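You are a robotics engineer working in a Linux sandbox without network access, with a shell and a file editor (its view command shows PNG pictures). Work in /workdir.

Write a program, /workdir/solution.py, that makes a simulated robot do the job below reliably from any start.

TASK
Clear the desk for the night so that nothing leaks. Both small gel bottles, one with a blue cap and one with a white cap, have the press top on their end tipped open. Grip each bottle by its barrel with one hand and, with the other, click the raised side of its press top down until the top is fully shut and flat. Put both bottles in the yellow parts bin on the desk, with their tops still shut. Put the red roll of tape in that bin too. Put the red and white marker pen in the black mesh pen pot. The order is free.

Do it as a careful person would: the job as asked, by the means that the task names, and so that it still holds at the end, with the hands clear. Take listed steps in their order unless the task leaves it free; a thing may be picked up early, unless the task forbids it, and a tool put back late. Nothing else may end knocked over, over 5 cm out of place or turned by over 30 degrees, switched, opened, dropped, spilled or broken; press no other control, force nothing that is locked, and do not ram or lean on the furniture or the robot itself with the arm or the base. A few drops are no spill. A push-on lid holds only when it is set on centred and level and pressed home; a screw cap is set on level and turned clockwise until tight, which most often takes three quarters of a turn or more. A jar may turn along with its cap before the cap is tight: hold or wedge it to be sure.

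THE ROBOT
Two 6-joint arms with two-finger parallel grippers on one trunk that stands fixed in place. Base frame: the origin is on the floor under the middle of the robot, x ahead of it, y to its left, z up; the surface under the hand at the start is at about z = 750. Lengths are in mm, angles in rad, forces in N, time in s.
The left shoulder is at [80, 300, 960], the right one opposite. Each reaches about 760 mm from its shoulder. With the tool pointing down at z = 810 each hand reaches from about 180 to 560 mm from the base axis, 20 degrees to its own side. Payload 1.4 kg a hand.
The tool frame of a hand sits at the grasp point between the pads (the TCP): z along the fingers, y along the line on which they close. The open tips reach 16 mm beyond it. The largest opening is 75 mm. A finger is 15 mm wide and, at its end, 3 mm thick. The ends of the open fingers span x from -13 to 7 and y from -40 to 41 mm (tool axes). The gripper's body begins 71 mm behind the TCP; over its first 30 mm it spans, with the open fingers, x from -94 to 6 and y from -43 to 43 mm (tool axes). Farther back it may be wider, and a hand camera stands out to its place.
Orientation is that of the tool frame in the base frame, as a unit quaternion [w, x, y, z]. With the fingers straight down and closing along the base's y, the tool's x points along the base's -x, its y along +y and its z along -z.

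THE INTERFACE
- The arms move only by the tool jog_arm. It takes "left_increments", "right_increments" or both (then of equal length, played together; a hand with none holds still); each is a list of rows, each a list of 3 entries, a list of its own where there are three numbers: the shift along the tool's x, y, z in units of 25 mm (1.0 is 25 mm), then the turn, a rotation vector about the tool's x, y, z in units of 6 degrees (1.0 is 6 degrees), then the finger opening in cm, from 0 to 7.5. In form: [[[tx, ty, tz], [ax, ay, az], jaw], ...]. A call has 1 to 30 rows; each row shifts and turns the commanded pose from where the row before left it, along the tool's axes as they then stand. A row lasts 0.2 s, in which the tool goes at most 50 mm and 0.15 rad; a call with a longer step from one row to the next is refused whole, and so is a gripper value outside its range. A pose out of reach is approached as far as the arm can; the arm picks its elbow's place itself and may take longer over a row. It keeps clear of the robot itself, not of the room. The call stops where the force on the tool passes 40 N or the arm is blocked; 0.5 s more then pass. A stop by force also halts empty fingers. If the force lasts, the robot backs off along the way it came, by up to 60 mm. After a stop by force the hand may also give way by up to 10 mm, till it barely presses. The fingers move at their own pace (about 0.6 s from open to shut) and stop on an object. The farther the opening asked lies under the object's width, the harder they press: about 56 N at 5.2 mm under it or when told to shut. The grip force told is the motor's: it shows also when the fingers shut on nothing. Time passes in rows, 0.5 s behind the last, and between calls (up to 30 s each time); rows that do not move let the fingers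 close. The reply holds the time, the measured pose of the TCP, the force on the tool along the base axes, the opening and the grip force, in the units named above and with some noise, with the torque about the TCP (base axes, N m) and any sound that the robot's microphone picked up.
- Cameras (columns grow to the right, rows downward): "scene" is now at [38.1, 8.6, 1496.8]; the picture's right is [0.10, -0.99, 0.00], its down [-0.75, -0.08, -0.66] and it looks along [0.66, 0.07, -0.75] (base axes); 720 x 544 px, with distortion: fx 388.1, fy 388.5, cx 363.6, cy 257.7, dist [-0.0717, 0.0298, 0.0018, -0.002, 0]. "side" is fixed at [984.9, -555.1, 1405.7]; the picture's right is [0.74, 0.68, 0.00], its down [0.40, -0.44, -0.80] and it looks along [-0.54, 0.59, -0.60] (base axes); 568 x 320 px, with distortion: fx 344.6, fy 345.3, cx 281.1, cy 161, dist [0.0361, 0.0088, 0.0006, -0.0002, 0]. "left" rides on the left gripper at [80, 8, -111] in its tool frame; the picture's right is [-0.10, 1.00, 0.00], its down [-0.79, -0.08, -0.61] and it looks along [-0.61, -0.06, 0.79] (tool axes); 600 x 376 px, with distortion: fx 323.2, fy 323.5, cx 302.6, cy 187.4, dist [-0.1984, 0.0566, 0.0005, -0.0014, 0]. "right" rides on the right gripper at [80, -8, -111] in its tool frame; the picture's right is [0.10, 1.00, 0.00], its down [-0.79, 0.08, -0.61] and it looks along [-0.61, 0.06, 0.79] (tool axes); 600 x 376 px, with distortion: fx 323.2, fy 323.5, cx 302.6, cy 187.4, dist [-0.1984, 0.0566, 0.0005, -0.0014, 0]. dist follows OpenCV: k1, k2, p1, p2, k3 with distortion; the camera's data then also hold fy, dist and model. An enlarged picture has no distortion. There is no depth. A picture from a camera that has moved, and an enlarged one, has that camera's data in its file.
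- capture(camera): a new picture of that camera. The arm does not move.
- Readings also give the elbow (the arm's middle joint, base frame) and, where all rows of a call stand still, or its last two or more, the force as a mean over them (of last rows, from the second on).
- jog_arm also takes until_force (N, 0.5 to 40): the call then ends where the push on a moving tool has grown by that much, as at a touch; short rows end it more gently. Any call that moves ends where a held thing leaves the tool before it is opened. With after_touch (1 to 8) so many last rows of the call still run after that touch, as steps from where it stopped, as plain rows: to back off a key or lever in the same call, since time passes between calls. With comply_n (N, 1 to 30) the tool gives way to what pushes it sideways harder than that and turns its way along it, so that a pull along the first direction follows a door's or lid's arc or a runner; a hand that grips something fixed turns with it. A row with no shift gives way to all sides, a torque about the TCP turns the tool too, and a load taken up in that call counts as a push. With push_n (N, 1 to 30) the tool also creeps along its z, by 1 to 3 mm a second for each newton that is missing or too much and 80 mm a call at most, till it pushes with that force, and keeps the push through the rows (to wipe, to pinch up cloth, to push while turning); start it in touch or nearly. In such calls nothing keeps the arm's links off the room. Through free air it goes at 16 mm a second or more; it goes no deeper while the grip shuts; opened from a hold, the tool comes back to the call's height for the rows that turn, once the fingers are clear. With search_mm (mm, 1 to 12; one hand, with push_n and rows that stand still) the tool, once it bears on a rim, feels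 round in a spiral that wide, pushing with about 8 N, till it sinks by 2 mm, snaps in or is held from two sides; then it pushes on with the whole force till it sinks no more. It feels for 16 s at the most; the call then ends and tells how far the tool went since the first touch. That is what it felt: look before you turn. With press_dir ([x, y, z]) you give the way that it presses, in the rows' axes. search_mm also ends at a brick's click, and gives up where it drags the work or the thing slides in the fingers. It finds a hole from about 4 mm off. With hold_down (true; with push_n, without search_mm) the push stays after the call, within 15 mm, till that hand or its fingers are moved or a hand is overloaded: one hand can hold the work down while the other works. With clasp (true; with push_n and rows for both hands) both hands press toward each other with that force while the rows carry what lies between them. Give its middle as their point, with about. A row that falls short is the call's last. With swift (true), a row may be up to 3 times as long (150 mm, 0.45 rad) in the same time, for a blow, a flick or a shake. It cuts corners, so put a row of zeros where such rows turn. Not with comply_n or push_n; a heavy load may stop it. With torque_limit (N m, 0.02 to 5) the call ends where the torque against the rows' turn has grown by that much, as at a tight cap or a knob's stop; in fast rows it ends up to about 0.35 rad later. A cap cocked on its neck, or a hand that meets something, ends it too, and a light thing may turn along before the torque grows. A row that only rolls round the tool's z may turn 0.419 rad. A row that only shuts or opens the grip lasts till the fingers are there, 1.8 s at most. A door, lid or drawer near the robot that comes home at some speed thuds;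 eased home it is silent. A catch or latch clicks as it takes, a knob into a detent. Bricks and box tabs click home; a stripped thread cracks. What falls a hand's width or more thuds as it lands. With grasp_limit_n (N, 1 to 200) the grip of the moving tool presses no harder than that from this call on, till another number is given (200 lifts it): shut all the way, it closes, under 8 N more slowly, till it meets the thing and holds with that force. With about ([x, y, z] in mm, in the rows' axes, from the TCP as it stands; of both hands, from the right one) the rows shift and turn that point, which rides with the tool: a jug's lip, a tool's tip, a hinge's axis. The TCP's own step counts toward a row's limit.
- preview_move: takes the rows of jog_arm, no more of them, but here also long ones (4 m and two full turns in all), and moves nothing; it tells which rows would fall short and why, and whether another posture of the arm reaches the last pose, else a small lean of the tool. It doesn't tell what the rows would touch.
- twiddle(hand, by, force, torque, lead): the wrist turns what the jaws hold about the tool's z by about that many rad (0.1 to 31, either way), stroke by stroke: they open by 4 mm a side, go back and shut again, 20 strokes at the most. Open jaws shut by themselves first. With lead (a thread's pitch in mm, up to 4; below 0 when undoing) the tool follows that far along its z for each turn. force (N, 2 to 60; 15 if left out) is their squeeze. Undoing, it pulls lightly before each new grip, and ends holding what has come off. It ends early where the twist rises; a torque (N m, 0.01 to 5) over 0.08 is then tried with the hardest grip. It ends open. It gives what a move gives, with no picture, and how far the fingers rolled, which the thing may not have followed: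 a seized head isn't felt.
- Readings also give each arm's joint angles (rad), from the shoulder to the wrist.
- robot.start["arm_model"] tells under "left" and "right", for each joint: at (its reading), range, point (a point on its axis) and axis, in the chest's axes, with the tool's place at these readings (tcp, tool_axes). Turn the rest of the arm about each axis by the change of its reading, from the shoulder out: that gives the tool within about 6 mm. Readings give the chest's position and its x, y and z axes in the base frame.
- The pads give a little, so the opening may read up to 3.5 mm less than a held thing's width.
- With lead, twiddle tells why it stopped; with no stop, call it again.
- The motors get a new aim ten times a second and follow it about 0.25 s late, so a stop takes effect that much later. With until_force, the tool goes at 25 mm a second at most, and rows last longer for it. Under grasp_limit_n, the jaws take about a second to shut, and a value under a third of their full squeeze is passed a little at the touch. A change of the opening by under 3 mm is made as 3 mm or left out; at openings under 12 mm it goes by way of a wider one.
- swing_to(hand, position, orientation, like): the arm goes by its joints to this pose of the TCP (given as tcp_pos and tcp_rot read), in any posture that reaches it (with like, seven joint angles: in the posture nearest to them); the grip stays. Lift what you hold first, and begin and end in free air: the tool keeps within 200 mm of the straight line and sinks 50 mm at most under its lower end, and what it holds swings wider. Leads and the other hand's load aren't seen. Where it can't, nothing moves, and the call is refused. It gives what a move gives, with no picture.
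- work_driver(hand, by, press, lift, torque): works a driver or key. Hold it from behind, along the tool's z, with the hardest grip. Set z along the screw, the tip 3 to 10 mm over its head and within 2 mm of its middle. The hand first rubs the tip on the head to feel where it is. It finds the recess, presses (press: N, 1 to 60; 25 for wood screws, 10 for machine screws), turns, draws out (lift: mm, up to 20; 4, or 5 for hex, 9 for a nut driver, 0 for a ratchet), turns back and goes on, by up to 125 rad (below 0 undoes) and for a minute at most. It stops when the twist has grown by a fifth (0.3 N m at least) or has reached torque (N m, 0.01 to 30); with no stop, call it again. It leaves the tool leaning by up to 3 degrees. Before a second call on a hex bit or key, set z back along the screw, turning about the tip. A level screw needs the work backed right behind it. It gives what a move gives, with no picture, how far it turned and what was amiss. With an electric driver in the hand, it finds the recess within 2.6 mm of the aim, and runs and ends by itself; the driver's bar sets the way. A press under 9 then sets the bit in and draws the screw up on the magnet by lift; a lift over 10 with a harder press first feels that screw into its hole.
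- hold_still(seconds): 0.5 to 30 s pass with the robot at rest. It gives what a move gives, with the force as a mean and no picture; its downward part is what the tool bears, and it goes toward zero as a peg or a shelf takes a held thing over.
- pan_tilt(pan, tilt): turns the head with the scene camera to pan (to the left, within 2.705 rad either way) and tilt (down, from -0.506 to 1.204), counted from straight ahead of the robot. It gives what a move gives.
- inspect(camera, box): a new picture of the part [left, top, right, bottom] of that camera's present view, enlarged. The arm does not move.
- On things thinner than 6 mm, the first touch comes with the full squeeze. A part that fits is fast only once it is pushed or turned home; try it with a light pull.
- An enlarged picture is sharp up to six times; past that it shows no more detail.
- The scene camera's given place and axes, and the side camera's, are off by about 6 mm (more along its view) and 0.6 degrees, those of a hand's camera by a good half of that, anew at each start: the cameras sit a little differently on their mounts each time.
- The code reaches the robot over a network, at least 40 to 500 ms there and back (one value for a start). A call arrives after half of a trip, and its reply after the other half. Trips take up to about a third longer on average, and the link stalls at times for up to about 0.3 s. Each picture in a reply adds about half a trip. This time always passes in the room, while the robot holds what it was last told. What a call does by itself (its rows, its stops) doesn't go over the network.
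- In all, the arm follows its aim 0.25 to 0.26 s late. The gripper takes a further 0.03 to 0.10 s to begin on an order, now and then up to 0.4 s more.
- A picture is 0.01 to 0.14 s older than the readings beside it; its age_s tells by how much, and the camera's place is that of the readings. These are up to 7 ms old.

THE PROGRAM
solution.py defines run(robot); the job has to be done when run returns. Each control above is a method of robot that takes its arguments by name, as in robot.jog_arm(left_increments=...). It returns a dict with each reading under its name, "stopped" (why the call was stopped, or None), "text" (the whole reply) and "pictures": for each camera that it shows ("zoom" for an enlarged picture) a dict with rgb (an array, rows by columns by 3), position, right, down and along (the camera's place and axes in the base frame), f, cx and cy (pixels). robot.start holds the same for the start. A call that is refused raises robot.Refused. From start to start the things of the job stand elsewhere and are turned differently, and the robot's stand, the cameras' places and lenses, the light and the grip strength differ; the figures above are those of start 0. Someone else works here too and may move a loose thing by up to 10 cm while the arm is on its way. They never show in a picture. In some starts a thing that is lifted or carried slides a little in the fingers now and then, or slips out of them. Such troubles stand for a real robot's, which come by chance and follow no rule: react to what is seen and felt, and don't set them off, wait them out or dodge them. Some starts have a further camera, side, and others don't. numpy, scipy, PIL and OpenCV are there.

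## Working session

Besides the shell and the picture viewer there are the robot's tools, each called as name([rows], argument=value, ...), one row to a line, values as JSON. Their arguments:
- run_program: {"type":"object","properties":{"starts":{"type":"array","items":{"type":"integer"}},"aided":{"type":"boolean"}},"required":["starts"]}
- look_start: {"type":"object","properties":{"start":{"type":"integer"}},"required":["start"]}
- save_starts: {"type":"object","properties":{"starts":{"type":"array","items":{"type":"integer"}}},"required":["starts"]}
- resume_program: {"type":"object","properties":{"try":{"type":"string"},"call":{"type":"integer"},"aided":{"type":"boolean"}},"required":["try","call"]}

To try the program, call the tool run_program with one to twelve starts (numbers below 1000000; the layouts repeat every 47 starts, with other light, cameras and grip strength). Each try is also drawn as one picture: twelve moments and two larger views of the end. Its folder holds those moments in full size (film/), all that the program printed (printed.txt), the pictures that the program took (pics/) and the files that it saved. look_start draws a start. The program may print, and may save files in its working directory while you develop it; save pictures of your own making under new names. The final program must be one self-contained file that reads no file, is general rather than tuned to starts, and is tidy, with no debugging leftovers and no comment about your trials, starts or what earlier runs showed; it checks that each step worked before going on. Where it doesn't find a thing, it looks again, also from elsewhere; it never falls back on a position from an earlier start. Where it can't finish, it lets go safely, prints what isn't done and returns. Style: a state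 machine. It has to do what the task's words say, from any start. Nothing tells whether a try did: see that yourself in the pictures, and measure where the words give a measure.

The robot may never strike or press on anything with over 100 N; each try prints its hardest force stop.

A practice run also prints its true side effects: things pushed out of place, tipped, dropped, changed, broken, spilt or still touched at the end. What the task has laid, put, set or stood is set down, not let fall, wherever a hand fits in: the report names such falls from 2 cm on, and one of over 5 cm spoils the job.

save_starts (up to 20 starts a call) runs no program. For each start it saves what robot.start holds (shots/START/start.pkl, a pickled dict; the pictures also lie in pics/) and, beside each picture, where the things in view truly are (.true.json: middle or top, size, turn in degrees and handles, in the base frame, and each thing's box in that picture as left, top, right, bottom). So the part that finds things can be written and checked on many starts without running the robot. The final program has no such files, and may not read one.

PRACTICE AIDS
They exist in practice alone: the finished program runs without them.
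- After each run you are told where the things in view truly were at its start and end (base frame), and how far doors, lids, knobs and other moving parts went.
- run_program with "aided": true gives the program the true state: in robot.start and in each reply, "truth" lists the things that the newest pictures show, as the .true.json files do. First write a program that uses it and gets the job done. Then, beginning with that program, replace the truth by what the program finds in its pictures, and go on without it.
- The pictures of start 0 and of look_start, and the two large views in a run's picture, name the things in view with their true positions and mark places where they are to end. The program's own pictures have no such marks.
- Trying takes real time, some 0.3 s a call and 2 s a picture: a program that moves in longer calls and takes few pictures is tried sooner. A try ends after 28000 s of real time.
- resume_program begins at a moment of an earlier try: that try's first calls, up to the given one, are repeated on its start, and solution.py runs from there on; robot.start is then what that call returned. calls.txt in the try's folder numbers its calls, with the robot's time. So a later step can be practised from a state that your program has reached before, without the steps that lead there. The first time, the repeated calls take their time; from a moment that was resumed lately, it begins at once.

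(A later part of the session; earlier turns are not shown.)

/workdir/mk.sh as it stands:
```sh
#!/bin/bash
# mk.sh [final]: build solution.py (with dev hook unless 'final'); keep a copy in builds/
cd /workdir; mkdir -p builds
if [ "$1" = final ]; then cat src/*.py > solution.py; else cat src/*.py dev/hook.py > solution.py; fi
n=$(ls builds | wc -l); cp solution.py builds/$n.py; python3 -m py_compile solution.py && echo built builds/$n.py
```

```bash
cd /workdir && wc -l src/*.py && cat src/a_kin.py src/b_arm.py
```

```text
   168 src/a_kin.py
   218 src/b_arm.py
   124 src/c_shapes.py
   332 src/d_vision.py
   392 src/e_world.py
   497 src/f_plan.py
   288 src/g_job.py
   431 src/h_run.py
  2450 total
import copy
import math
from collections import defaultdict, namedtuple
from contextlib import contextmanager, suppress
from itertools import combinations, takewhile

import cv2
import numpy as np
from scipy.linalg import block_diag
from scipy.ndimage import map_coordinates, median_filter
from scipy.spatial import cKDTree
from scipy.spatial.distance import cdist
from scipy.spatial.transform import Rotation
from scipy.special import ndtri

DESK = 750.0
UP = np.array([0.0, 0.0, 1.0])


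class Trouble(Exception):
    """A step did not work out; the state machine decides what to do next."""


# ---------------------------------------------------------------- geometry

def unit(v):
    v = np.asarray(v, float)
    return v / (np.linalg.norm(v, axis=-1, keepdims=True) + 1e-12)


def wrap(angle):
    return (angle + np.pi) % (2 * np.pi) - np.pi


def frame(position=(0, 0, 0), rotation=np.eye(3)):
    """4x4 pose(s) from position(s) and rotation matrices."""
    position, rotation = np.asarray(position, float), np.asarray(rotation, float)
    pose = np.zeros(np.broadcast_shapes(position.shape[:-1], rotation.shape[:-2]) + (4, 4))
    pose[..., :3, :3], pose[..., :3, 3], pose[..., 3, 3] = rotation, position, 1
    return pose


def spin(axis, angle):
    """Rotation matrices about the axis "x", "y" or "z"."""
    angle = np.asarray(angle, float)
    i, j, k = {"x": (0, 1, 2), "y": (1, 2, 0), "z": (2, 0, 1)}[axis]
    matrix = np.zeros(angle.shape + (3, 3))
    matrix[..., i, i] = 1
    matrix[..., j, j] = matrix[..., k, k] = np.cos(angle)
    matrix[..., k, j], matrix[..., j, k] = np.sin(angle), -np.sin(angle)
    return matrix


def pointing(heading, pitch, roll=0.0):
    """Tool axes: down, raised by pitch toward heading, then rolled."""
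    return spin("z", heading) @ spin("y", np.pi - np.asarray(pitch)) @ spin("z", roll)


def inverse(pose):
    back = np.swapaxes(pose[..., :3, :3], -1, -2)
    return frame(-(back @ pose[..., :3, 3:])[..., 0], back)


def carry(pose, points):
    """Points of a pose's own frame in the base frame."""
    return points @ np.swapaxes(pose[..., :3, :3], -1, -2) + pose[..., None, :3, 3]


def shifted(pose, shift):
    return frame(pose[..., :3, 3] + shift, pose[..., :3, :3])


def nudged(pose, twist):
    """The pose shifted and turned about its own origin, in base axes."""
    return frame(pose[:3, 3] + twist[:3], Rotation.from_rotvec(twist[3:]).as_matrix() @ pose[:3, :3])


def twist_between(a, b):
    return np.r_[b[:3, 3] - a[:3, 3], Rotation.from_matrix(b[:3, :3] @ a[:3, :3].T).as_rotvec()]


def distance_from(point, poses):
    return np.linalg.norm(poses[..., :2, 3] - point[:2], axis=-1)


def yaw_of(pose):
    return np.arctan2(pose[..., 1, 0], pose[..., 0, 0])


def search(cost, bounds, rng, first=12000, rounds=7, brood=10, hints=()):
    """Random search that closes in on the cheapest parameters; returns them and their cost."""
    low, high = np.array(bounds, float).T
    trials = rng.uniform(low, high, (first, len(low)))
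    trials[:1 + len(hints)] = np.clip([(low + high) / 2, *hints], low, high)
    costs = cost(trials)
    for i in range(rounds):
        best = np.argsort(costs)[:20]
        parents = np.repeat(trials[best], brood, 0)
        change = rng.normal(size=parents.shape) * (rng.random(parents.shape) < 0.5)
        children = np.clip(parents + change * (high - low) * 0.13 * 0.78 ** i, low, high)
        trials, costs = np.vstack([trials[best], children]), np.r_[costs[best], cost(children)]
    best = costs.argmin()
    return trials[best:best + 1], float(costs[best])


# -------------------------------------------------------------- kinematics

SIDE = {"left": 1.0, "right": -1.0}
UPPER_ARM, FOREARM, WRIST, HAND, HAND_OFFSET, ELBOW_BEND = 264.0, 252.3, 74.0, 166.3, 44.1, 0.24
JOINT_STOPS = np.array([[-1.7, 1.7], [-1.5, 2.03], [0.38, 3.0],
                        [-1.52, 1.52], [0.25, 2.89], [-2.04, 2.04]])
JOINT_RANGE = JOINT_STOPS + np.outer([0.05, 0.05, 0.09, 0.04, 0.05, 0.05], [1, -1])


def shoulder(side):
    return np.array([60.0, 300.0 * SIDE[side], 960.0])


def joints_for(side, pose):
    """Joint angles for tool pose(s); out of reach, the elbow comes out overstretched."""
    s = SIDE[side]
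    x, y, z = pose[..., :3, 0], pose[..., :3, 1], pose[..., :3, 2]
    d = pose[..., :3, 3] - HAND * z - HAND_OFFSET * x - shoulder(side)
    heading = np.arctan2(d[..., 1], d[..., 0])
    out = np.stack([np.cos(heading), np.sin(heading), 0 * heading], -1)
    across = np.cross(UP, out)
    slope = np.arctan2((z * out).sum(-1), z[..., 2])
    slope = np.where(slope < -1.0, slope + 2 * np.pi, slope)
    r = np.hypot(d[..., 0], d[..., 1]) - 20 - WRIST * np.sin(slope)
    h = d[..., 2] - WRIST * np.cos(slope)
    stretch = (r * r + h * h - UPPER_ARM ** 2 - FOREARM ** 2) / (2 * UPPER_ARM * FOREARM)
    bend = np.arccos(np.clip(stretch, -1, 1)) - 2 * np.maximum(stretch - 1, 0)
    lift = np.arctan2(r, h) - np.arctan2(FOREARM * np.sin(bend), UPPER_ARM + FOREARM * np.cos(bend))
    below = out * np.cos(slope)[..., None] - UP * np.sin(slope)[..., None]
    return np.stack([-s * heading, lift, bend + ELBOW_BEND, slope - lift - bend - ELBOW_BEND,
                     np.pi / 2 + s * np.arcsin(np.clip((z * across).sum(-1), -1, 1)),
                     s * np.arctan2((y * below).sum(-1), (x * below).sum(-1))], -1)


def skeleton(side, q):
    """Tool pose(s), and shoulder, elbow, wrist, hand pivot and wrist motor."""
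    s = SIDE[side]
    q = np.moveaxis(np.asarray(q, float), -1, 0)[..., None]
    out = np.concatenate([np.cos(q[0]), -s * np.sin(q[0]), 0 * q[0]], -1)

    def way(angle):
        return out * np.sin(angle) + UP * np.cos(angle)

    top = shoulder(side) + 20 * out
    elbow = top + UPPER_ARM * way(q[1])
    wrist = elbow + FOREARM * way(q[1] + q[2] - ELBOW_BEND)
    slope = q[1] + q[2] + q[3]
    pivot = wrist + WRIST * way(slope)
    z = way(slope) * np.sin(q[4]) - s * np.cross(UP, out) * np.cos(q[4])
    below = way(slope + np.pi / 2)
    x = below * np.cos(q[5]) - s * np.cross(z, below) * np.sin(q[5])
    pose = frame(pivot + HAND * z + HAND_OFFSET * x, np.stack([x, np.cross(z, x), z], -1))
    return pose, np.stack([top, elbow, wrist, pivot, pivot - 55 * below], -2)


def tool_pose(side, q):
    return skeleton(side, q)[0]


def joint_room(q):
    """How far the joints are inside their working range (negative: outside)."""
    return np.minimum(q - JOINT_RANGE[:, 0], JOINT_RANGE[:, 1] - q).min(-1)


# --------------------------------------------------------------- arm motion

WIDEST_JAW, SLOW_SQUEEZE = 75.0, 6.0
TRAIL = np.array([0.003, 0.013, 0.004, 0.004, 0.0045, 0.003])
DEAD_BAND, BLOCKED = 0.0015, 18.0
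STIFFNESS = np.array([80.0, 80.0, 80.0, 10.0, 10.0, 10.0]) * 1000
MOST_UPSETS = MOST_CALIBRATIONS = 3
PRESS_STEP, PRESS_FORCE, MOST_PRESS_FORCE, PRESS_SPREAD = 2.5, 5.0, 9.0, 16.0


class Arm:
    """One arm, steered in true joint angles: the readings plus their estimated errors.

    Each joint trails its aim by its friction, so the aim leads by a trail that is learnt for each direction.
    """

    def __init__(self, robot, side, errors):
        self.robot, self.side, self.errors = robot, side, errors
        self.other = self.load = None
        self.jaw = WIDEST_JAW
        self.clicks, self.calibrations, self.upsets = 0, 0, MOST_UPSETS
        self.note(robot.start)
        self.aim = self.first_read = self.read
        self.trail = np.array([TRAIL, -TRAIL])
        self.lens = View(robot.start["pictures"][side], side)
        self.mount = inverse(self.pose) @ self.lens.read

    # ---- where it is

    def note(self, reply):
        self.read = np.delete(np.array(reply[self.side + "_joint angles"], float), 2)
        self.width, self.force = reply[self.side + "_grip_width"], reply[self.side + "_force"]

    def base_shift(self, errors):
        """The shift that goes with the joints' errors, as the tool's place is read about right at the start."""
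        true, read = tool_pose(self.side, np.array([self.first_read + errors[:6], self.first_read]))
        return read[:3, 3] - true[:3, 3] + errors[6:9]

    @property
    def offsets(self):
        return self.errors[:6]

    @property
    def q(self):
        return self.read + self.offsets

    @property
    def pose(self):
        return self.pose_at(self.q)

    def pose_at(self, q):
        return shifted(tool_pose(self.side, q), self.base_shift(self.errors))

    def joints_for(self, pose):
        return joints_for(self.side, shifted(pose, -self.base_shift(self.errors)))

    def balls(self, q, jaw):
        return arm_balls(self.side, q, jaw) + [*self.base_shift(self.errors), 0]

    def room(self, q):
        return joint_room(q - self.offsets)

    @property
    def to_calibrate(self):
        return self.upsets >= MOST_UPSETS and self.calibrations < MOST_CALIBRATIONS

    def miss(self, goal):
        span = twist_between(self.pose, goal)
        return max(np.linalg.norm(span[:3]), 80 * np.linalg.norm(span[3:]))

    # ---- calls to the robot

    def call(self, control, **arguments):
        """Call the robot and take its readings; returns why the arm fell short, if it did."""
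        reply = control(**arguments)
        self.note(reply)
        self.other.note(reply)
        self.clicks += "click" in reply["text"]
        return reply["stopped"] or ("out of reach" if "out of reach" in reply["text"] else None)

    def swing(self, aim):
        pose = tool_pose(self.side, aim)
        x, y, z, w = Rotation.from_matrix(pose[:3, :3]).as_quat().tolist()
        stop = self.call(self.robot.swing_to, hand=self.side, position=pose[:3, 3].tolist(),
                         orientation=[w, x, y, z], like=np.insert(aim, 2, 0).tolist())
        self.aim = aim
        return stop

    def relax(self):
        """Aim at where the arm is, so that it pushes on nothing and rows start from a known pose."""
        self.aim = np.clip(self.read, *JOINT_STOPS.T)
        with suppress(self.robot.Refused):
            self.swing(self.aim)

    def check(self, stop):
        if stop:
            self.relax()
            self.trail = np.array([TRAIL, -TRAIL])
            raise Trouble(f"the {self.side} arm was stopped: {stop}")

    def rows(self, aims):
        """jog_arm rows through the aims."""
        rows = []
        for last, aim in zip([self.aim, *aims], aims):
            for count in range(1, 200):
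                poses = tool_pose(self.side, np.linspace(last, aim, count + 1))
                moves = inverse(poses[:-1]) @ poses[1:]
                shifts, turns = moves[:, :3, 3], Rotation.from_matrix(moves[:, :3, :3]).as_rotvec()
                if np.linalg.norm(shifts, axis=1).max() < 48 and np.linalg.norm(turns, axis=1).max() < 0.145:
                    break
            rows += [[(shift / 25).tolist(), (np.degrees(turn) / 6).tolist(), self.jaw / 10]
                     for shift, turn in zip(shifts, turns)]
        return rows

    def jog(self, aims):
        rows = self.rows(aims)
        for i in range(0, len(rows), 30):
            self.check(self.call(self.robot.jog_arm, **{self.side + "_increments": rows[i:i + 30]}))
        self.aim = aims[-1]

    def fingers(self, opening, squeeze=200.0):
        """Open or shut the fingers; a call that ends early is repeated."""
        self.jaw = min(opening, WIDEST_JAW)
        rows = {self.side + "_increments": self.rows([self.aim] * 2)}
        for _ in range(3):
            if not self.call(self.robot.jog_arm, grasp_limit_n=squeeze, **rows):
                break

    # ---- moves

    def drag(self, q):
        """The shoulder's friction grows with the reach."""
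        reach = np.linalg.norm(tool_pose(self.side, q)[:2, 3] - shoulder(self.side)[:2])
        return np.array([1, 0.5 + reach / 750, 1, 1, 1, 1])

    def lead(self, path):
        """Aims that make the joints follow a path."""
        aims, aim, last = [], self.aim, self.q
        for q in path:
            moving = np.abs(q - last) > DEAD_BAND
            aim = np.where(moving, q - self.offsets + np.where(q > last, *self.trail) * self.drag(q), aim)
            last = np.where(moving, q, last)
            aims.append(np.clip(aim, *JOINT_STOPS.T))
        return aims

    def step(self, q, free=True):
        """A short, exact move; in free air it also shows how far the joints trail."""
        need, aim = q - self.q, self.lead([q])[0]
        try:
            self.check(self.swing(aim))
        except self.robot.Refused:
            self.jog([aim])
        lag = (self.aim - self.read) / self.drag(q)
        for trail, way in zip(self.trail, (1, -1)):
            trail += 0.5 * free * (way * need > DEAD_BAND) * (way * np.clip(way * lag, -TRAIL, 3 * TRAIL) - trail)

    def follow(self, path):
        """A long move along a joint path."""
        self.jog(self.lead(path))
        self.step(path[-1], free=False)

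    def line(self, goals, stride):
        """Joint path of straight moves of the tool through one pose or several."""
        poses = [self.pose]
        for goal in np.reshape(goals, (-1, 4, 4)):
            start = poses[-1]
            span = twist_between(start, goal)
            count = 1 + int(max(np.linalg.norm(span[:3]), 300 * np.linalg.norm(span[3:])) / stride)
            poses += [nudged(start, span * (i + 1) / count) for i in range(count)]
        return self.joints_for(np.array(poses[1:]))

    def glide(self, goal, within=np.inf, stride=30.0, free=True):
        """Go straight to a pose in steps and close in on it, but only once where the hand may touch something."""
        for q in self.line(goal, stride):
            self.step(q, free)
            self.check(self.miss(self.pose_at(q)) > BLOCKED and "something is in its way")
        for _ in range(3 if free else 1):
            if self.miss(goal) > within:
                self.step(self.joints_for(goal), free)
        return self.miss(goal)

    def haul(self, goals):
        """Drag something through poses in short steps; the first joint leads by as much as the load holds it back."""
        path, lead = self.line(goals, 14), np.zeros(6)
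        for q in [*path, path[-1]]:
            self.step(q + lead, free=False)
            lead[0] = np.clip(lead[0] + 0.6 * (q - self.q)[0], -0.03, 0.03)

    def bend(self, q):
        """By how much the aim must lead postures for the tool to push down with one newton."""
        here, there = (tool_pose(self.side, q[..., None, :] + step * np.eye(6))[..., 2, 3] for step in (0, 1e-5))
        return (here - there) / 1e-5 / STIFFNESS

    def press(self, goal):
        """Lower the tool onto a pose and push on, harder and harder; tells whether something clicked.

        The height by which the tool stays behind becomes a load on the joints that pushes straight down.
        Where that is not enough, the fingers part, so that the lower one pushes with the joints' friction behind it.
        """
        clicks, level, aside, force = self.clicks, self.pose[2, 3], np.zeros(2), 0.0
        with suppress(self.robot.Refused):
            while self.clicks == clicks and force < MOST_PRESS_FORCE and self.pose[2, 3] > goal[2, 3] - 10:
                here = self.pose[:3, 3]
                level = min(level, here[2]) - PRESS_STEP - max(here[2] - level, 0) / 4
                aside = np.clip(aside + 0.3 * (goal[:2, 3] - here[:2]), -4, 4)
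                q = self.joints_for(frame([*(goal[:2, 3] + aside), here[2] - PRESS_STEP], goal[:3, :3]))
                bend = self.bend(q)
                force = (here[2] - level - PRESS_STEP) / (bend ** 2 @ STIFFNESS)
                need = q - self.q + force * bend
                trail = np.where(need > 0, *self.trail) * self.drag(q) * np.tanh(np.abs(need) / DEAD_BAND)
                if self.swing(np.clip(q - self.offsets + trail + force * bend, *JOINT_STOPS.T)):
                    break
        if self.clicks == clicks and self.pose[2, 3] > goal[2, 3] - 10:
            self.fingers(PRESS_SPREAD)
        clicked = self.clicks > clicks
        self.relax()
        return clicked
```

```bash
cd /workdir && cat src/h_run.py && sed -n 1,420p src/g_job.py
```

```text
# ------------------------------------------------------------ state machine

HEAD = {"pan": 0.15, "tilt": 0.95}
DESK_QUARTERS = np.array([[450, -170, DESK], [450, 220, DESK], [680, -160, DESK], [680, 200, DESK]])
SURE_OF_LABELS = 0.22
MOST_LOOKS, MOST_SEARCHES, MOST_TROUBLES, MOST_STEPS = 5, 3, 16, 60


class Job:
    """The states of the job; each does one step, checks it and returns the next state."""

    def __init__(self, robot):
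        self.robot, self.world = robot, World(robot)
        self.arms, self.things = list(self.world.arms.values()), list(self.world.things.values())
        self.planner = Planner(self.world)
        self.strategy = Strategy(self.world, self.planner)
        self.plan = self.scene = None
        self.first_views = {}
        self.steps = self.dead_ends = self.gripped_width = 0

    # ---- seeing

    def picture(self, camera, points=None):
        """A view from a camera, enlarged round the points if they are given."""
        if points is None:
            return self.world.view(self.robot.capture(camera=camera)["pictures"][camera], camera)
        whole = self.scene if camera == "scene" else self.world.hand_view(self.world.arms[camera])
        pixels = np.clip(whole.project(points), 0, whole.size)
        half = whole.size * np.clip((np.ptp(pixels, axis=0) / whole.size).max(), 1 / 6, 1) / 2
        middle = np.clip((pixels.min(0) + pixels.max(0)) / 2, half, whole.size - half)
        box = np.r_[middle - half, middle + half].astype(int).tolist()
        return self.world.view(self.robot.inspect(camera=camera, box=box)["pictures"]["zoom"], camera)

    def close_up(self, camera, thing, margin):
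        margin += 100 * (thing.kind == "bin")
        return self.picture(camera, thing.pose[:3, 3] + block(*[(-margin, margin)] * 2, (-45, 60)))

    def overview(self):
        return self.picture("scene", block((190, 860), (-450, 450), (DESK, DESK + 60)))

    def all_in_place(self, view, wanted=None):
        """Learn from a view; the head takes a closer look at whatever is missed, or wanted and hidden."""
        self.world.observe(view)
        if view.camera in self.world.arms:
            self.world.arms[view.camera].upsets += self.world.agreement() < 0
        unseen = {thing: thing.missed for thing in self.world.on_desk()
                  if thing.false_alarms < 2 and (thing.missed or (thing is wanted and not thing.seen))}
        for thing, missed in unseen.items():
            self.world.observe(self.close_up("scene", thing, 150))
            thing.doubted |= thing.missed or (thing is wanted and missed and not thing.seen)
        return not any(thing.doubted for thing in self.things)

    def trace(self, thing):
        """Find a thing again that seems to have moved."""
        before = thing.pose
        view = self.close_up("scene", thing, 160)
        self.world.observe(view)
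        if self.world.find(view, thing, before[:3, 3], 135):
            if thing.is_container and not thing.touched:
                thing.home = thing.pose @ inverse(before) @ thing.home
        elif not thing.seen:
            self.world.lose(thing)
        if thing.pose is not None:
            thing.false_alarms = (thing.false_alarms + 1) * (displacement(before, thing.pose)[0] < 8)

    def find_missing(self, view, centre, radius):
        for thing in sorted(self.missing(), key=lambda thing: -WIDTH[thing.kind]):
            if self.world.find(view, thing, centre, radius) and thing.home is None:
                thing.home = thing.pose

    def missing(self):
        return [thing for thing in self.things if thing.pose is None and not thing.inside]

    def unread(self):
        return [bottle for bottle in self.strategy.bottles if bottle in self.world.standing() and not bottle.lying
                and not self.strategy.stowed(bottle) and bottle.readings < 5 and bottle.certainty() < SURE_OF_LABELS]

    # ---- moving

    def travel(self, arm, pose):
        arm.follow(self.planner.path(arm, arm.joints_for(pose)))

    def park(self, arm):
        if arm.load:
            arm.follow(self.planner.path(arm, self.planner.aside(arm)))
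        elif arm.miss(park_pose(arm)) > 40:
            self.travel(arm, park_pose(arm))

    def look_from(self, arm, point, wish=lambda cameras, q: 80 * cameras[:, 2, 2]):
        """Take the open hand to where its camera sees a point, from above unless wish says otherwise."""
        q = self.planner.viewpoint(arm, point, wish)
        arm.jaw = WIDEST_JAW
        arm.follow(self.planner.path(arm, q))

    def look_round(self, arm, postures):
        """Take the hand to where it sees several things, in a posture unlike the given ones."""
        places = np.array([thing.pose[:3, 3] for thing in self.world.on_desk()] + [[*MIDDLE, DESK]])
        weights = np.exp(-np.linalg.norm(places - shoulder(arm.side), axis=1) / 150)

        def wish(cameras, q):
            x, y, z = np.moveaxis(carry(inverse(cameras), places), -1, 0)
            framed = (np.abs(x) < 0.7 * z) & (y > -0.45 * z) & (y < -0.02 * z)
            sameness = sum(np.exp(-(((q - other) / 0.8) ** 2).sum(1) / 2) for other in postures)
            return 60 * sameness - 25 * np.minimum((framed * 350 / np.maximum(z, 300)).sum(1), 3.5)

        self.look_from(arm, np.average(places, 0, weights), wish)

    def nearest_arms(self, point):
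        return sorted(self.arms, key=lambda arm: np.linalg.norm(shoulder(arm.side) - point))

    def check_hold(self):
        arm, hold, thing = self.plan.arm, self.plan.hold, self.plan.thing
        if not hold.least < arm.width < hold.most:
            raise Trouble(f"the {arm.side} hand does not hold the {thing.name}")
        if thing.held and thing.hold is BY_BARREL and arm.width < min(self.gripped_width - 1.0, 2 * CAP_RADIUS + 0.4):
            thing.hold, thing.grip = BY_CAP, thing.grip @ frame(-23 * UP)
            raise Trouble(f"the {thing.name} slid in the {arm.side} hand")

    # ---- states: getting to know the desk

    def survey(self):
        self.first_views = {arm: self.world.view(self.robot.start["pictures"][arm.side], arm.side) for arm in self.arms}
        self.robot.pan_tilt(**HEAD)
        self.scene = self.picture("scene")
        for arm in self.arms:
            arm.relax()
            arm.follow(arm.joints_for(np.array([shifted(arm.pose, 35 * UP), park_pose(arm)])))
        self.find_missing(self.overview(), *WORK_AREA)
        return self.calibrate

    def calibrate(self):
        """Let a hand look at the things from several sides, until they show how its joints are off."""
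        arm = next(arm for arm in self.arms if arm.to_calibrate)
        if arm.calibrations:
            self.world.forget(arm)
        arm.calibrations += 1
        postures, agreed = [arm.first_read], 0
        while agreed < 2 and len(postures) <= MOST_LOOKS:
            self.look_round(arm, postures)
            postures.append(arm.q)
            view = self.picture(arm.side)
            self.world.observe(view, fingers=True)
            agreed += self.world.agreement() > 1
            if self.world.agreement() < 0:
                self.world.forget(arm)
                agreed = 0
            self.find_missing(view, *WORK_AREA)
        arm.upsets = 0
        if arm in self.first_views:
            self.world.observe(self.first_views.pop(arm), fingers=True)
        self.park(arm)
        return self.calibrate if arm.other.to_calibrate else self.review

    def review(self):
        """With both hands out of the way, see whether all is still where it is thought to be."""
        for arm in self.arms:
            self.park(arm)
        view = self.overview()
        self.all_in_place(view)
        for thing in self.things:
            if thing.doubted and thing in self.world.standing():
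                self.trace(thing)
            thing.doubted = thing.touched = False
        if not any(thing.handled for thing in self.things):
            self.world.settle(view)
        return self.choose

    def search(self):
        """Look for missing things with the head, then with the hands from over the bin and the desk."""
        for thing in self.missing():
            thing.searches += 1
        for place in DESK_QUARTERS:
            if self.missing():
                view = self.picture("scene", place + block((-150, 150), (-220, 220), (0, 90)))
                self.world.observe(view)
                self.find_missing(view, place, 240)
        boxes = [thing for thing in self.world.standing() if thing.is_container]
        for box, place in [*((box, box.pose[:3, 3]) for box in boxes), *((None, place) for place in DESK_QUARTERS)]:
            if self.missing():
                arm = self.nearest_arms(place)[0]
                self.look_from(arm, place)
                view = self.picture(arm.side)
                self.world.observe(view)
                self.find_missing(view, place, 280)
                for thing in self.missing():
                    if box and box is self.strategy.goal(thing) and self.world.glimpse(view, thing, box):
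                        thing.inside = box
                self.park(arm)
        return self.review

    def read_labels(self):
        """Look at a bottle from the side; its back label marks the raised side of the top."""
        bottle = self.unread()[0]
        bottle.readings += 1
        if bottle.readings == 1:
            return self.choose if self.all_in_place(self.close_up("scene", bottle, 40)) else self.review
        barrel = bottle.pose[:3, 3] + np.outer([-25, 0], UP)
        arm = self.nearest_arms(barrel[1])[bottle.readings == 4]

        def wish(cameras, q):
            way = unit(cameras[:, :3, 3] - barrel[1])
            hidden = np.mean([self.world.hidden(bottle, np.tile(point, (len(q), 1)), way) for point in barrel], 0)
            again = sum(np.exp(4 * (way @ other - 1)) for other in bottle.read_from)
            return 200 * hidden + 60 * again - 90 * np.abs(way @ bottle.pose[:3, 1]) + 60 * way[:, 2]

        self.look_from(arm, barrel[1], wish)
        view = self.close_up(arm.side, bottle, 60)
        bottle.read_from.append(unit(view.pose[:3, 3] - barrel[1]))
        self.all_in_place(view, bottle)
        return self.review

    # ---- states: choosing

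    def choose(self):
        self.plan = None
        self.steps += 1
        if self.steps > MOST_STEPS or not self.strategy.left_to_do():
            return self.finish
        if not any(arm.load for arm in self.arms):
            if any(arm.to_calibrate for arm in self.arms):
                return self.calibrate
            if any(thing.searches < MOST_SEARCHES for thing in self.missing()):
                return self.search
            if self.unread():
                return self.read_labels
        self.plan = self.strategy.next_plan()
        if self.plan:
            self.dead_ends = 0
            return self.transport if self.plan.thing.held else self.approach
        self.dead_ends += 1
        self.strategy.loosen()
        return self.choose if self.dead_ends < 3 else self.finish

    # ---- states: taking hold

    def approach(self):
        """Bring the hand close, and correct the grip by what its camera sees."""
        plan, thing, arm = self.plan, self.plan.thing, self.plan.arm
        planned = thing.pose
        arm.jaw = plan.hold.open
        self.travel(arm, plan.before)
        if not self.all_in_place(self.picture(arm.side), thing):
            return self.review
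        shift, turn = displacement(planned, thing.pose)
        if shift > 15 or turn > (0.4 if plan.hold in (BY_FACES, BY_BARREL) else np.inf if thing.is_round else 0.2):
            return self.review
        change = frame(thing.pose[:3, 3] - planned[:3, 3]) if thing.is_round else thing.pose @ inverse(planned)
        self.plan = plan._replace(take=change @ plan.take, before=change @ plan.before)
        return self.grip

    def grip(self):
        plan, thing, arm = self.plan, self.plan.thing, self.plan.arm
        arm.glide(plan.before)
        arm.glide(shifted(plan.take, 26 * unit(plan.before[:3, 3] - plan.take[:3, 3])), 2.0)
        thing.touched, thing.false_alarms = True, 0
        thing.failed_grips.append((arm, plan.hold))
        self.world.put(thing, thing.pose, 2.0, 0.02)
        if arm.glide(plan.take, 1.8, 10, free=False) > 8:
            self.world.doubt_arm(arm, 3 * ARM_DRIFT)
            raise Trouble(f"the {arm.side} hand did not get to the {thing.name}")
        if thing.is_container:
            arm.fingers(0, SLOW_SQUEEZE)
        arm.fingers(0, plan.hold.squeeze)
        if arm.width < plan.hold.least:
            thing.touched = False
            thing.missed_at.append(thing.pose[:3, 3])
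        self.check_hold()
        thing.missed_at, thing.failed_grips, self.gripped_width = [], [], arm.width
        if isinstance(plan, Station):
            return self.press
        thing.handled += 1
        if isinstance(plan, Slide):
            return self.slide
        arm.load, thing.held, thing.inside = thing, True, None
        thing.hold, thing.grip = plan.hold, inverse(arm.pose) @ thing.pose
        thing.grip[1, 3] = (inverse(plan.take) @ thing.pose)[1, 3]
        arm.glide(shifted(arm.pose, 28 * UP), stride=16, free=False)
        return self.transport

    # ---- states: carrying and sliding

    def transport(self):
        """Carry the thing to above its spot, and correct the spot by what the hand's camera sees."""
        plan, thing, arm, container = self.plan, self.plan.thing, self.plan.arm, self.plan.spot.container
        self.check_hold()
        arm.follow(self.planner.path(arm, self.planner.overhead(plan)))
        self.check_hold()
        planned = container and container.pose
        if not self.all_in_place(self.picture(arm.side), container):
            return self.review
        rest = container.pose @ inverse(planned) @ plan.rest if container else plan.rest
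        put = rest @ inverse(thing.grip)
        self.plan = plan._replace(rest=rest, put=put, above=put @ inverse(plan.put) @ plan.above)
        return self.set_down if self.planner.fits(self.plan) else self.choose

    def set_down(self):
        plan, thing, arm, container = self.plan, self.plan.thing, self.plan.arm, self.plan.spot.container
        if container:
            container.touched = True
        arm.glide(plan.above, 2.5)
        arm.glide(shifted(plan.put, 14 * unit(plan.above[:3, 3] - plan.put[:3, 3])), 2.5)
        self.check_hold()
        arm.glide(shifted(plan.put, -1.5 * UP), 4.0, 9, free=False)
        rest = arm.pose @ thing.grip
        arm.fingers(plan.hold.free)
        arm.load = None
        self.world.set_down(thing, rest, container)
        arm.glide(shifted(arm.pose, 24 * unit(plan.above[:3, 3] - plan.put[:3, 3])), stride=13, free=False)
        arm.glide(plan.above, stride=40)
        return self.confirm

    def confirm(self):
        """See that the thing has stayed where it was put."""
        thing, container = self.plan.thing, self.plan.spot.container
< truncated lines 317-409 >
...done."""
        with suppress(Trouble, self.robot.Refused):
            self.back_off()
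            for arm in [arm for arm in self.arms if arm.load]:
                anywhere = OnDesk(self.world, lambda poses: 0.1 * distance_from(MIDDLE, poses))
                self.plan = self.planner.move(arm, arm.load, arm.load.hold, anywhere, 3)
                self.travel(arm, self.plan.above)
                self.set_down()
                self.park(arm)
        for task in self.strategy.left_to_do():
            print("not done:", task)


def run(robot):
    job = Job(robot)
    state, troubles = job.survey, 0
    while state:
        try:
            state = state()
        except (Trouble, robot.Refused) as trouble:
            print("trouble:", trouble)
            troubles += 1
            state = job.recover if troubles < MOST_TROUBLES else job.finish


# ------------------------------------------------------------ what to do next

GOOD_ENOUGH = 170.0
LEAST_FALL, MOST_FALL, MOST_BRUSH = 12.0, 38.0, 14.0
FOOTPRINT = defaultdict(lambda: np.zeros((1, 3)), marker=np.outer([-55, 0, 55], [1, 0, 0]),
                        bin=np.array([[x, y, 0] for x in (-45, 45) for y in (-90, 0, 90)]))
CLEAR_OF = {"bottle": 47.0, "tape": 59.0, "marker": 48.0, "pot": 68.0, "bin": 68.0}


def cheapest(plans):
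    """The cheapest of the plans, or None if none is possible."""
    return min((plan for plan in plans if plan and plan.cost < IMPOSSIBLE), key=lambda plan: plan.cost, default=None)


def displacement(pose, poses):
    """How far poses are shifted and turned from a pose on the desk."""
    return distance_from(pose[:2, 3], poses), np.abs(wrap(yaw_of(poses) - yaw_of(pose)))


def overreach(side, flat, poses):
    """By how much poses of the bin are too far for an arm to set a flat or an upright thing on its floor."""
    far = distance_from(shoulder(side), poses)
    askew = np.arccos(np.clip(((poses[..., :2, 3] - shoulder(side)[:2]) * poses[..., :2, 1]).sum(-1) / far, -1, 1))
    return far - np.interp(askew, [0.5, 1.05, 1.5], [660, 620, 585] if flat else [715, 690, 670])


@contextmanager
def supposing(poses):
    """Plan for a while as if things had these poses."""
    actual = {thing: thing.pose for thing in poses}
    for thing in poses:
        thing.pose = poses[thing]
    yield
    for thing in poses:
        thing.pose = actual[thing]


def apart(pose, other):
    shift, turn = displacement(pose, other)
    return shift > 40 or turn > 0.44


def astray(container):
    return apart(container.home, container.pose)


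class Strategy:
    """Chooses the next Move, Slide or Station from the state of things."""

    def __init__(self, world, planner):
        self.world, self.planner, self.arms = world, planner, list(world.arms.values())
        self.tape, self.marker, self.pot, self.bin = (world.things[name] for name in ("tape", "marker", "pot", "bin"))
        self.bottles = [world.things["blue bottle"], world.things["white bottle"]]
        self.most_fall = LEAST_FALL

    def loosen(self):
        """In a dead end, allow more than before."""
        self.most_fall = min(self.most_fall + 12, MOST_FALL)
        self.planner.brush = min(self.planner.brush + 7, MOST_BRUSH)
        for thing in self.world.things.values():
            thing.handled = min(thing.handled, 2)

    def goal(self, thing):
        """The container that a thing is ready to go into, if any."""
        if thing.is_container or thing.to_press:
            return None
        return self.pot if thing is self.marker else self.bin

    def stowed(self, thing):
        return thing.inside is not None and thing.inside is self.goal(thing)

    def left_to_do(self):
        tasks = [f"shut the {bottle.name}" for bottle in self.bottles if not bottle.shut]
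        tasks += [f"put the {thing.name} away" for thing in (*self.bottles, self.tape, self.marker)
                  if not self.stowed(thing)]
        return tasks + [f"put the {box.name} back" for box in (self.bin, self.pot)
                        if box.pose is not None and astray(box)]

    def next_plan(self):
        plan = next(filter(None, self.options()), None)
        by_cap = isinstance(plan, Move) and plan.hold is BY_CAP and not (plan.thing.held or plan.thing.lying)
        if by_cap and not (plan.spot.container or plan.thing.inside) and plan.thing.handled < 2:
            return self.skimming(plan) or plan
        return plan

    def options(self):
        """Plans for the open tasks, most urgent first; None where a task can't be done just now."""
        for arm in self.arms:
            if arm.load:
                yield self.placing(arm)
                return
        known = [thing for thing in self.world.standing() if not self.stowed(thing)]
        bottles = sorted((bottle for bottle in self.bottles if bottle in known),
                         key=lambda bottle: (bottle.to_press, distance_from(MIDDLE, bottle.pose)))
        if self.bin in known and self.tape in known:
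            yield self.stowing(self.tape)
        for bottle in bottles:
            if bottle.to_press:
                plan = self.shutting(bottle)
                if not (plan and plan.cost < GOOD_ENOUGH) and self.bin in known and astray(self.bin):
                    yield self.putting_back(self.bin)
                yield plan
            elif self.bin in known:
                yield self.stowing(bottle)
        strays = [box for box in (self.bin, self.pot) if box in known and astray(box)]
        if strays and self.marker in known:
            with supposing({box: box.home for box in strays}):
                boxed_in = not self.fetching(self.marker)
            yield boxed_in and self.fetching(self.marker)
        for box in strays:
            yield self.putting_back(box)
        if self.marker in known and self.pot in known:
            yield self.stowing(self.marker)

    def spot_for(self, thing, extra_fall=0.0):
        if thing is self.marker:
            return InPot(self.pot)
        more_to_come = any(bottle is not thing and not bottle.inside for bottle in self.bottles)
        return InBin(self.bin, self.most_fall + extra_fall, more_to_come)

    def moving(self, thing, spot, ignore=()):
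        """The best move of a thing to a spot; further holds are tried only if the usual one is poor."""
        best = None
        for hold in holds_for(thing):
            if not (best and best.cost < GOOD_ENOUGH / 2):
                moves = [self.planner.move(arm, thing, hold, spot, ignore=ignore) for arm in self.arms]
                best = cheapest([best, *moves])
        return best

    def placing(self, arm):
        """Where a thing that is in the hand can go: into its container, or else onto the desk."""
        thing, goal = arm.load, self.goal(arm.load)
        spots = [self.spot_for(thing, 6.0)] if goal and goal.pose is not None and not arm.to_calibrate else []
        moves = (self.planner.move(arm, thing, thing.hold, spot, 2) for spot in [*spots, self.handy(thing, arm.side)])
        return next((move for move in moves if move.cost < IMPOSSIBLE), None)

    def loose(self, but):
        """The things that could be moved out of the way, the handiest first."""
        return [thing for thing in (self.marker, self.tape, *self.bottles, self.pot, self.bin)
                if thing.pose is not None and not thing.inside and thing not in but]

    def stowing(self, thing):
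        """Into the container at once, by way of the middle of the desk, or after fetching the bin."""
        spot = self.spot_for(thing)
        direct = self.moving(thing, spot)
        if direct and direct.cost < GOOD_ENOUGH:
            return direct
        first = self.fetching(thing)
        if not (direct or first):
            return self.freeing(thing)
        if thing.lying:
            return direct or first
        best = cheapest([direct, first and thing.handled < 6 and self.relayed(first, spot)])
        if spot.container is self.bin and self.bin.handled < 6 and not (best and best.cost < GOOD_ENOUGH + 50):
            return self.fetching_bin(thing) or best
        return best

    def handy(self, thing, side):
        """The middle of the desk, where both arms reach, and this one easily."""
        def wish(poses):
            way = unit(poses[:, :2, 3] - shoulder(side)[:2])
            across = (way * poses[:, :2, 1]).sum(1) * (thing is not self.tape)
            cap_away = (way * poses[:, :2, 2]).sum(1)
            return 0.3 * distance_from(MIDDLE + [0, 70 * SIDE[side]], poses) + 40 * across ** 2 + 40 * cap_away
        return OnDesk(self.world, wish)

    def fetching(self, thing, ignore=()):
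        """The best move of a thing to a handy place for the arm that is nearer to its container."""
        container = self.pot if thing is self.marker else self.bin
        side = "left" if container.pose is None or container.pose[1, 3] > 0 else "right"
        return self.moving(thing, self.handy(thing, side), ignore)

    def skimming(self, move):
        """A bottle may drop from a grip on its cap, so it is rather slid toward its new place than carried."""
        def wish(poses):
            shift, turn = displacement(move.rest, poses)
            return 0.6 * shift + 40 * turn
        return cheapest(self.planner.slide(arm, move.thing, wish) for arm in self.arms)

    def relayed(self, first, spot):
        """A first move, priced by the move to the spot that could follow it."""
        with supposing({first.thing: first.rest}):
            second = self.moving(first.thing, spot)
        return second and first._replace(cost=second.cost + 50)

    def unblocking(self, others, attempt, waiting=()):
        """Clear away one or two of the other things, without which attempt(blockers) gives a plan."""
        enough = set()
        for blockers in [*combinations(others, 1), *combinations(others, 2)]:
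            later = enough.isdisjoint(blockers) and attempt(blockers)
            plan = later and self.clearing(blockers[0], [*waiting, later])
            if plan:
                return plan
            enough.update(blockers if later and len(blockers) == 1 else ())
        return None

    def freeing(self, thing):
        """Clear away what keeps the hands from gripping a thing."""
        near = [other for other in self.loose([thing]) if distance_from(thing.pose[:2, 3], other.pose) < 250]
        return self.unblocking(near, lambda blockers: self.fetching(thing, blockers))

    def fetching_bin(self, thing):
        """Slide the bin nearer, to where the thing can be set on its floor."""
        def too_far(poses):
            return np.array([overreach(side, thing is self.tape, poses) for side in SIDE])

        now = too_far(self.bin.pose).min()
        relay = np.array([[np.clip(distance_from(shoulder(side), thing.pose) - 540, 0, 60) / 2] for side in SIDE])
        for allowed in sorted({min(12, now - 30), min(75, now - 30)}):
            def wish(poses):
                far = too_far(poses)
                return barrier(far.min(0) - allowed, 5) + (1.5 * np.maximum(far - min(0, now - 55), 0) + relay).min(0)

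            plan = self.sliding(self.bin, wish)
            if plan and plan.thing is self.bin:
                with supposing({self.bin: plan.track[-1]}):
                    boxed_in = not self.fetching(thing)
                plan = boxed_in and self.clearing(thing, [plan]) or plan
            if plan:
                return plan
        return None

    def putting_back(self, container):
        """Slide a container home, or else to an earlier stop on its way from there."""
        def toward(goal):
            def wish(poses):
                shift, turn = displacement(goal, poses)
                return 3 * shift + 250 * turn + barrier(np.maximum(shift - 32, 100 * (turn - 0.37)), 10)
            return self.sliding(container, wish)

        goals = takewhile(lambda goal: apart(goal, container.pose), [container.home, *container.stops])
        return next(filter(None, map(toward, goals)), None)

    def sliding(self, container, wish, waiting=()):
        """Slide a container, or first clear away what blocks it, but nothing that the waiting plans are for."""
        def slide(arms, ignore):
            return cheapest(self.planner.slide(arm, container, wish, ignore) for arm in arms)

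        others = self.loose([container, *(later.thing for later in waiting)])
        plan = slide(self.arms, [])
        unblocked = not plan and slide(self.arms, others)
        return plan or unblocked and self.unblocking(others, lambda blockers: slide([unblocked.arm], blockers), waiting)

    def clearing(self, thing, waiting):
        """Get a thing out of the way of the moves and slides that wait for this."""
        if thing.handled >= 4:
            return None
        swept = []
        for later in waiting:
            hand = hand_balls(later.arm.side, later.hold.open)
            swept += [moved_balls(np.array([later.take, later.before]), hand)]
            if isinstance(later, Slide):
                swept += [moved_balls(later.hand, hand), moved_balls(later.track, BALLS[later.thing.kind])]
        swept = np.concatenate([balls.reshape(-1, 4) for balls in swept])
        swept = cKDTree(swept[swept[:, 2] < DESK + 2 * REST_HEIGHT[thing.kind] + 40, :2])

        def wish(poses):
            room = swept.query(carry(poses, FOOTPRINT[thing.kind])[..., :2], distance_upper_bound=120)[0].min(1)
            lack = CLEAR_OF[thing.kind] - room
            return barrier(lack, 5) + 0.8 * np.maximum(lack + 50, 0) + 0.1 * distance_from(thing.pose[:2, 3], poses)

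        if thing.is_container:
            return self.sliding(thing, wish, waiting)
        away = self.moving(thing, InPot(self.pot)) if thing is self.marker and self.pot.pose is not None else None
        return away or self.moving(thing, OnDesk(self.world, wish))

    def shutting(self, bottle):
        """Hold and press where the bottle stands, or first take it to where both hands can."""
        stands_free = not (bottle.lying or bottle.inside)
        stay = cheapest(self.planner.station(arm, bottle) for arm in self.arms if stands_free)
        if stay and (stay.cost < GOOD_ENOUGH or bottle.handled >= 3):
            return stay
        if bottle.handled >= 8:
            return None
        stations = [self.planner.station(arm, bottle, lambda poses: 0.05 * distance_from(bottle.pose[:2, 3], poses))
                    for arm in self.arms]
        moves = []
        for station in stations:
            if station.cost < (stay.cost - 50 if stay else IMPOSSIBLE):
                spot = OnDesk(self.world, lambda poses: 0, [*station.stand[:2, 3], yaw_of(station.stand), 0], 0)
                move = self.moving(bottle, spot)
                moves.append(move and move._replace(cost=move.cost + station.cost))
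        plan = cheapest(moves) or stay
        if plan is None and cheapest(stations):
            plan = self.fetching(bottle) or self.freeing(bottle)
        return plan
```

```bash
cd /workdir && sed -n 312,412p src/h_run.py
```

```text
        return self.confirm

    def confirm(self):
        """See that the thing has stayed where it was put."""
        thing, container = self.plan.thing, self.plan.spot.container

        def shows(view):
            self.world.observe(view)
            return thing.seen or bool(container and self.world.glimpse(view, thing, container))

        if not shows(self.picture(self.plan.arm.side)):
            self.park(self.plan.arm)
            if not shows(self.close_up("scene", thing, 100)):
                self.world.lose(thing)
        return self.review

    def slide(self):
        plan, thing, arm = self.plan, self.plan.thing, self.plan.arm
        grip = inverse(plan.hand[0]) @ plan.track[0]
        try:
            arm.haul(plan.hand[1:])
            self.check_hold()
        finally:
            pose = arm.pose @ grip
            self.world.put(thing, resting(thing.kind, yaw_of(pose), pose[:3, 3]), 8.0, 0.08)
            thing.stops.append(thing.pose)
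        arm.relax()
        arm.fingers(plan.hold.free)
        arm.glide(shifted(arm.pose, plan.before[:3, 3] - plan.take[:3, 3]), stride=16, free=False)
        return self.review

    # ---- states: shutting a bottle

    def press(self):
        """One hand holds the barrel; the other clicks the top."""
        plan, bottle, holder, presser = self.plan, self.plan.thing, self.plan.arm, self.plan.arm.other
        across = unit(holder.pose[:3, 1] * [1, 1, 0])
        centred = shifted(bottle.pose, across * (across @ (holder.pose[:3, 3] - bottle.pose[:3, 3])))
        self.world.put(bottle, centred, 2.0, 0.02)

        def over(height, lever=PRESS_LEVERS[0]):
            stand = frame(bottle.pose[:3, 3], centred[:3, :3])
            return shifted(self.planner.press_pose(stand, plan.turn, lever), height * UP)

        presser.jaw = 0.0
        self.travel(presser, over(45))
        for lever in PRESS_LEVERS:
            presser.glide(over(26))
            if presser.jaw:
                presser.fingers(0)
            self.world.observe(self.close_up(presser.side, bottle, 50))
            presser.glide(over(15, lever), 2.5)
            self.check_hold()
            bottle.shut = presser.press(over(0, lever))
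            if bottle.shut:
                return self.let_go
        bottle.votes, bottle.readings = 0 * bottle.votes, 1
        bottle.failed_at.append((holder, bottle.pose[:3, 3]))
        self.let_go()
        raise Trouble(f"the top of the {bottle.name} did not click")

    def let_go(self):
        holder, presser = self.plan.arm, self.plan.arm.other
        presser.glide(shifted(presser.pose, 40 * UP), stride=21, free=False)
        self.park(presser)
        holder.fingers(self.plan.hold.free)
        holder.glide(self.plan.before, stride=16, free=False)
        return self.review

    # ---- states: trouble and the end

    def back_off(self):
        """Open each hand that carries nothing, and take both away from what they are near."""
        for arm in sorted(self.arms, key=lambda arm: -arm.pose[2, 3]):
            thing = arm.load
            if thing and not thing.hold.least < arm.width < thing.hold.most:
                arm.load = None
                self.world.lose(thing)
            if arm.pose[2, 3] < DESK + 160:
                arm.relax()
                if not arm.load:
                    arm.fingers(max(arm.jaw, arm.width + 16))
            for _ in range(3):
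                if arm.balls(arm.q, arm.width)[:, 2].min() < DESK + 135:
                    arm.glide(self.planner.escape(arm), stride=16, free=False)
            self.park(arm)

    def recover(self):
        """Start over from what is seen."""
        self.back_off()
        if self.plan:
            self.plan.arm.upsets += 1
            self.plan.thing.doubted = not self.plan.thing.inside
        self.plan = None
        return self.review if self.scene else self.survey

    def finish(self):
        """Set down what is still held, clear the hands, and tell what is not done."""
        with suppress(Trouble, self.robot.Refused):
            self.back_off()
            for arm in [arm for arm in self.arms if arm.load]:
```

```bash
cd /workdir && ./mk.sh final && python3 dev/names.py solution.py; grep -n -i -E "truth|open\(|pickle|start [0-9]|trial|debug|TODO|\brun [0-9]|print\(" solution.py | head -30; cmp solution.py builds/14.py && echo same as 14
```

```text
built builds/16.py
undefined: set()
unknown attributes: {'swing_to', 'Refused', 'inspect', 'capture', 'stop', 'pan_tilt', '_replace', 'jog_arm', 'start'}
unused: ['run']
long lines: []
93:    trials = rng.uniform(low, high, (first, len(low)))
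94:    trials[:1 + len(hints)] = np.clip([(low + high) / 2, *hints], low, high)
95:    costs = cost(trials)
98:        parents = np.repeat(trials[best], brood, 0)
101:        trials, costs = np.vstack([trials[best], children]), np.r_[costs[best], cost(children)]
103:    return trials[best:best + 1], float(costs[best])
2438:            print("not done:", task)
2448:            print("trouble:", trouble)
same as 14
```

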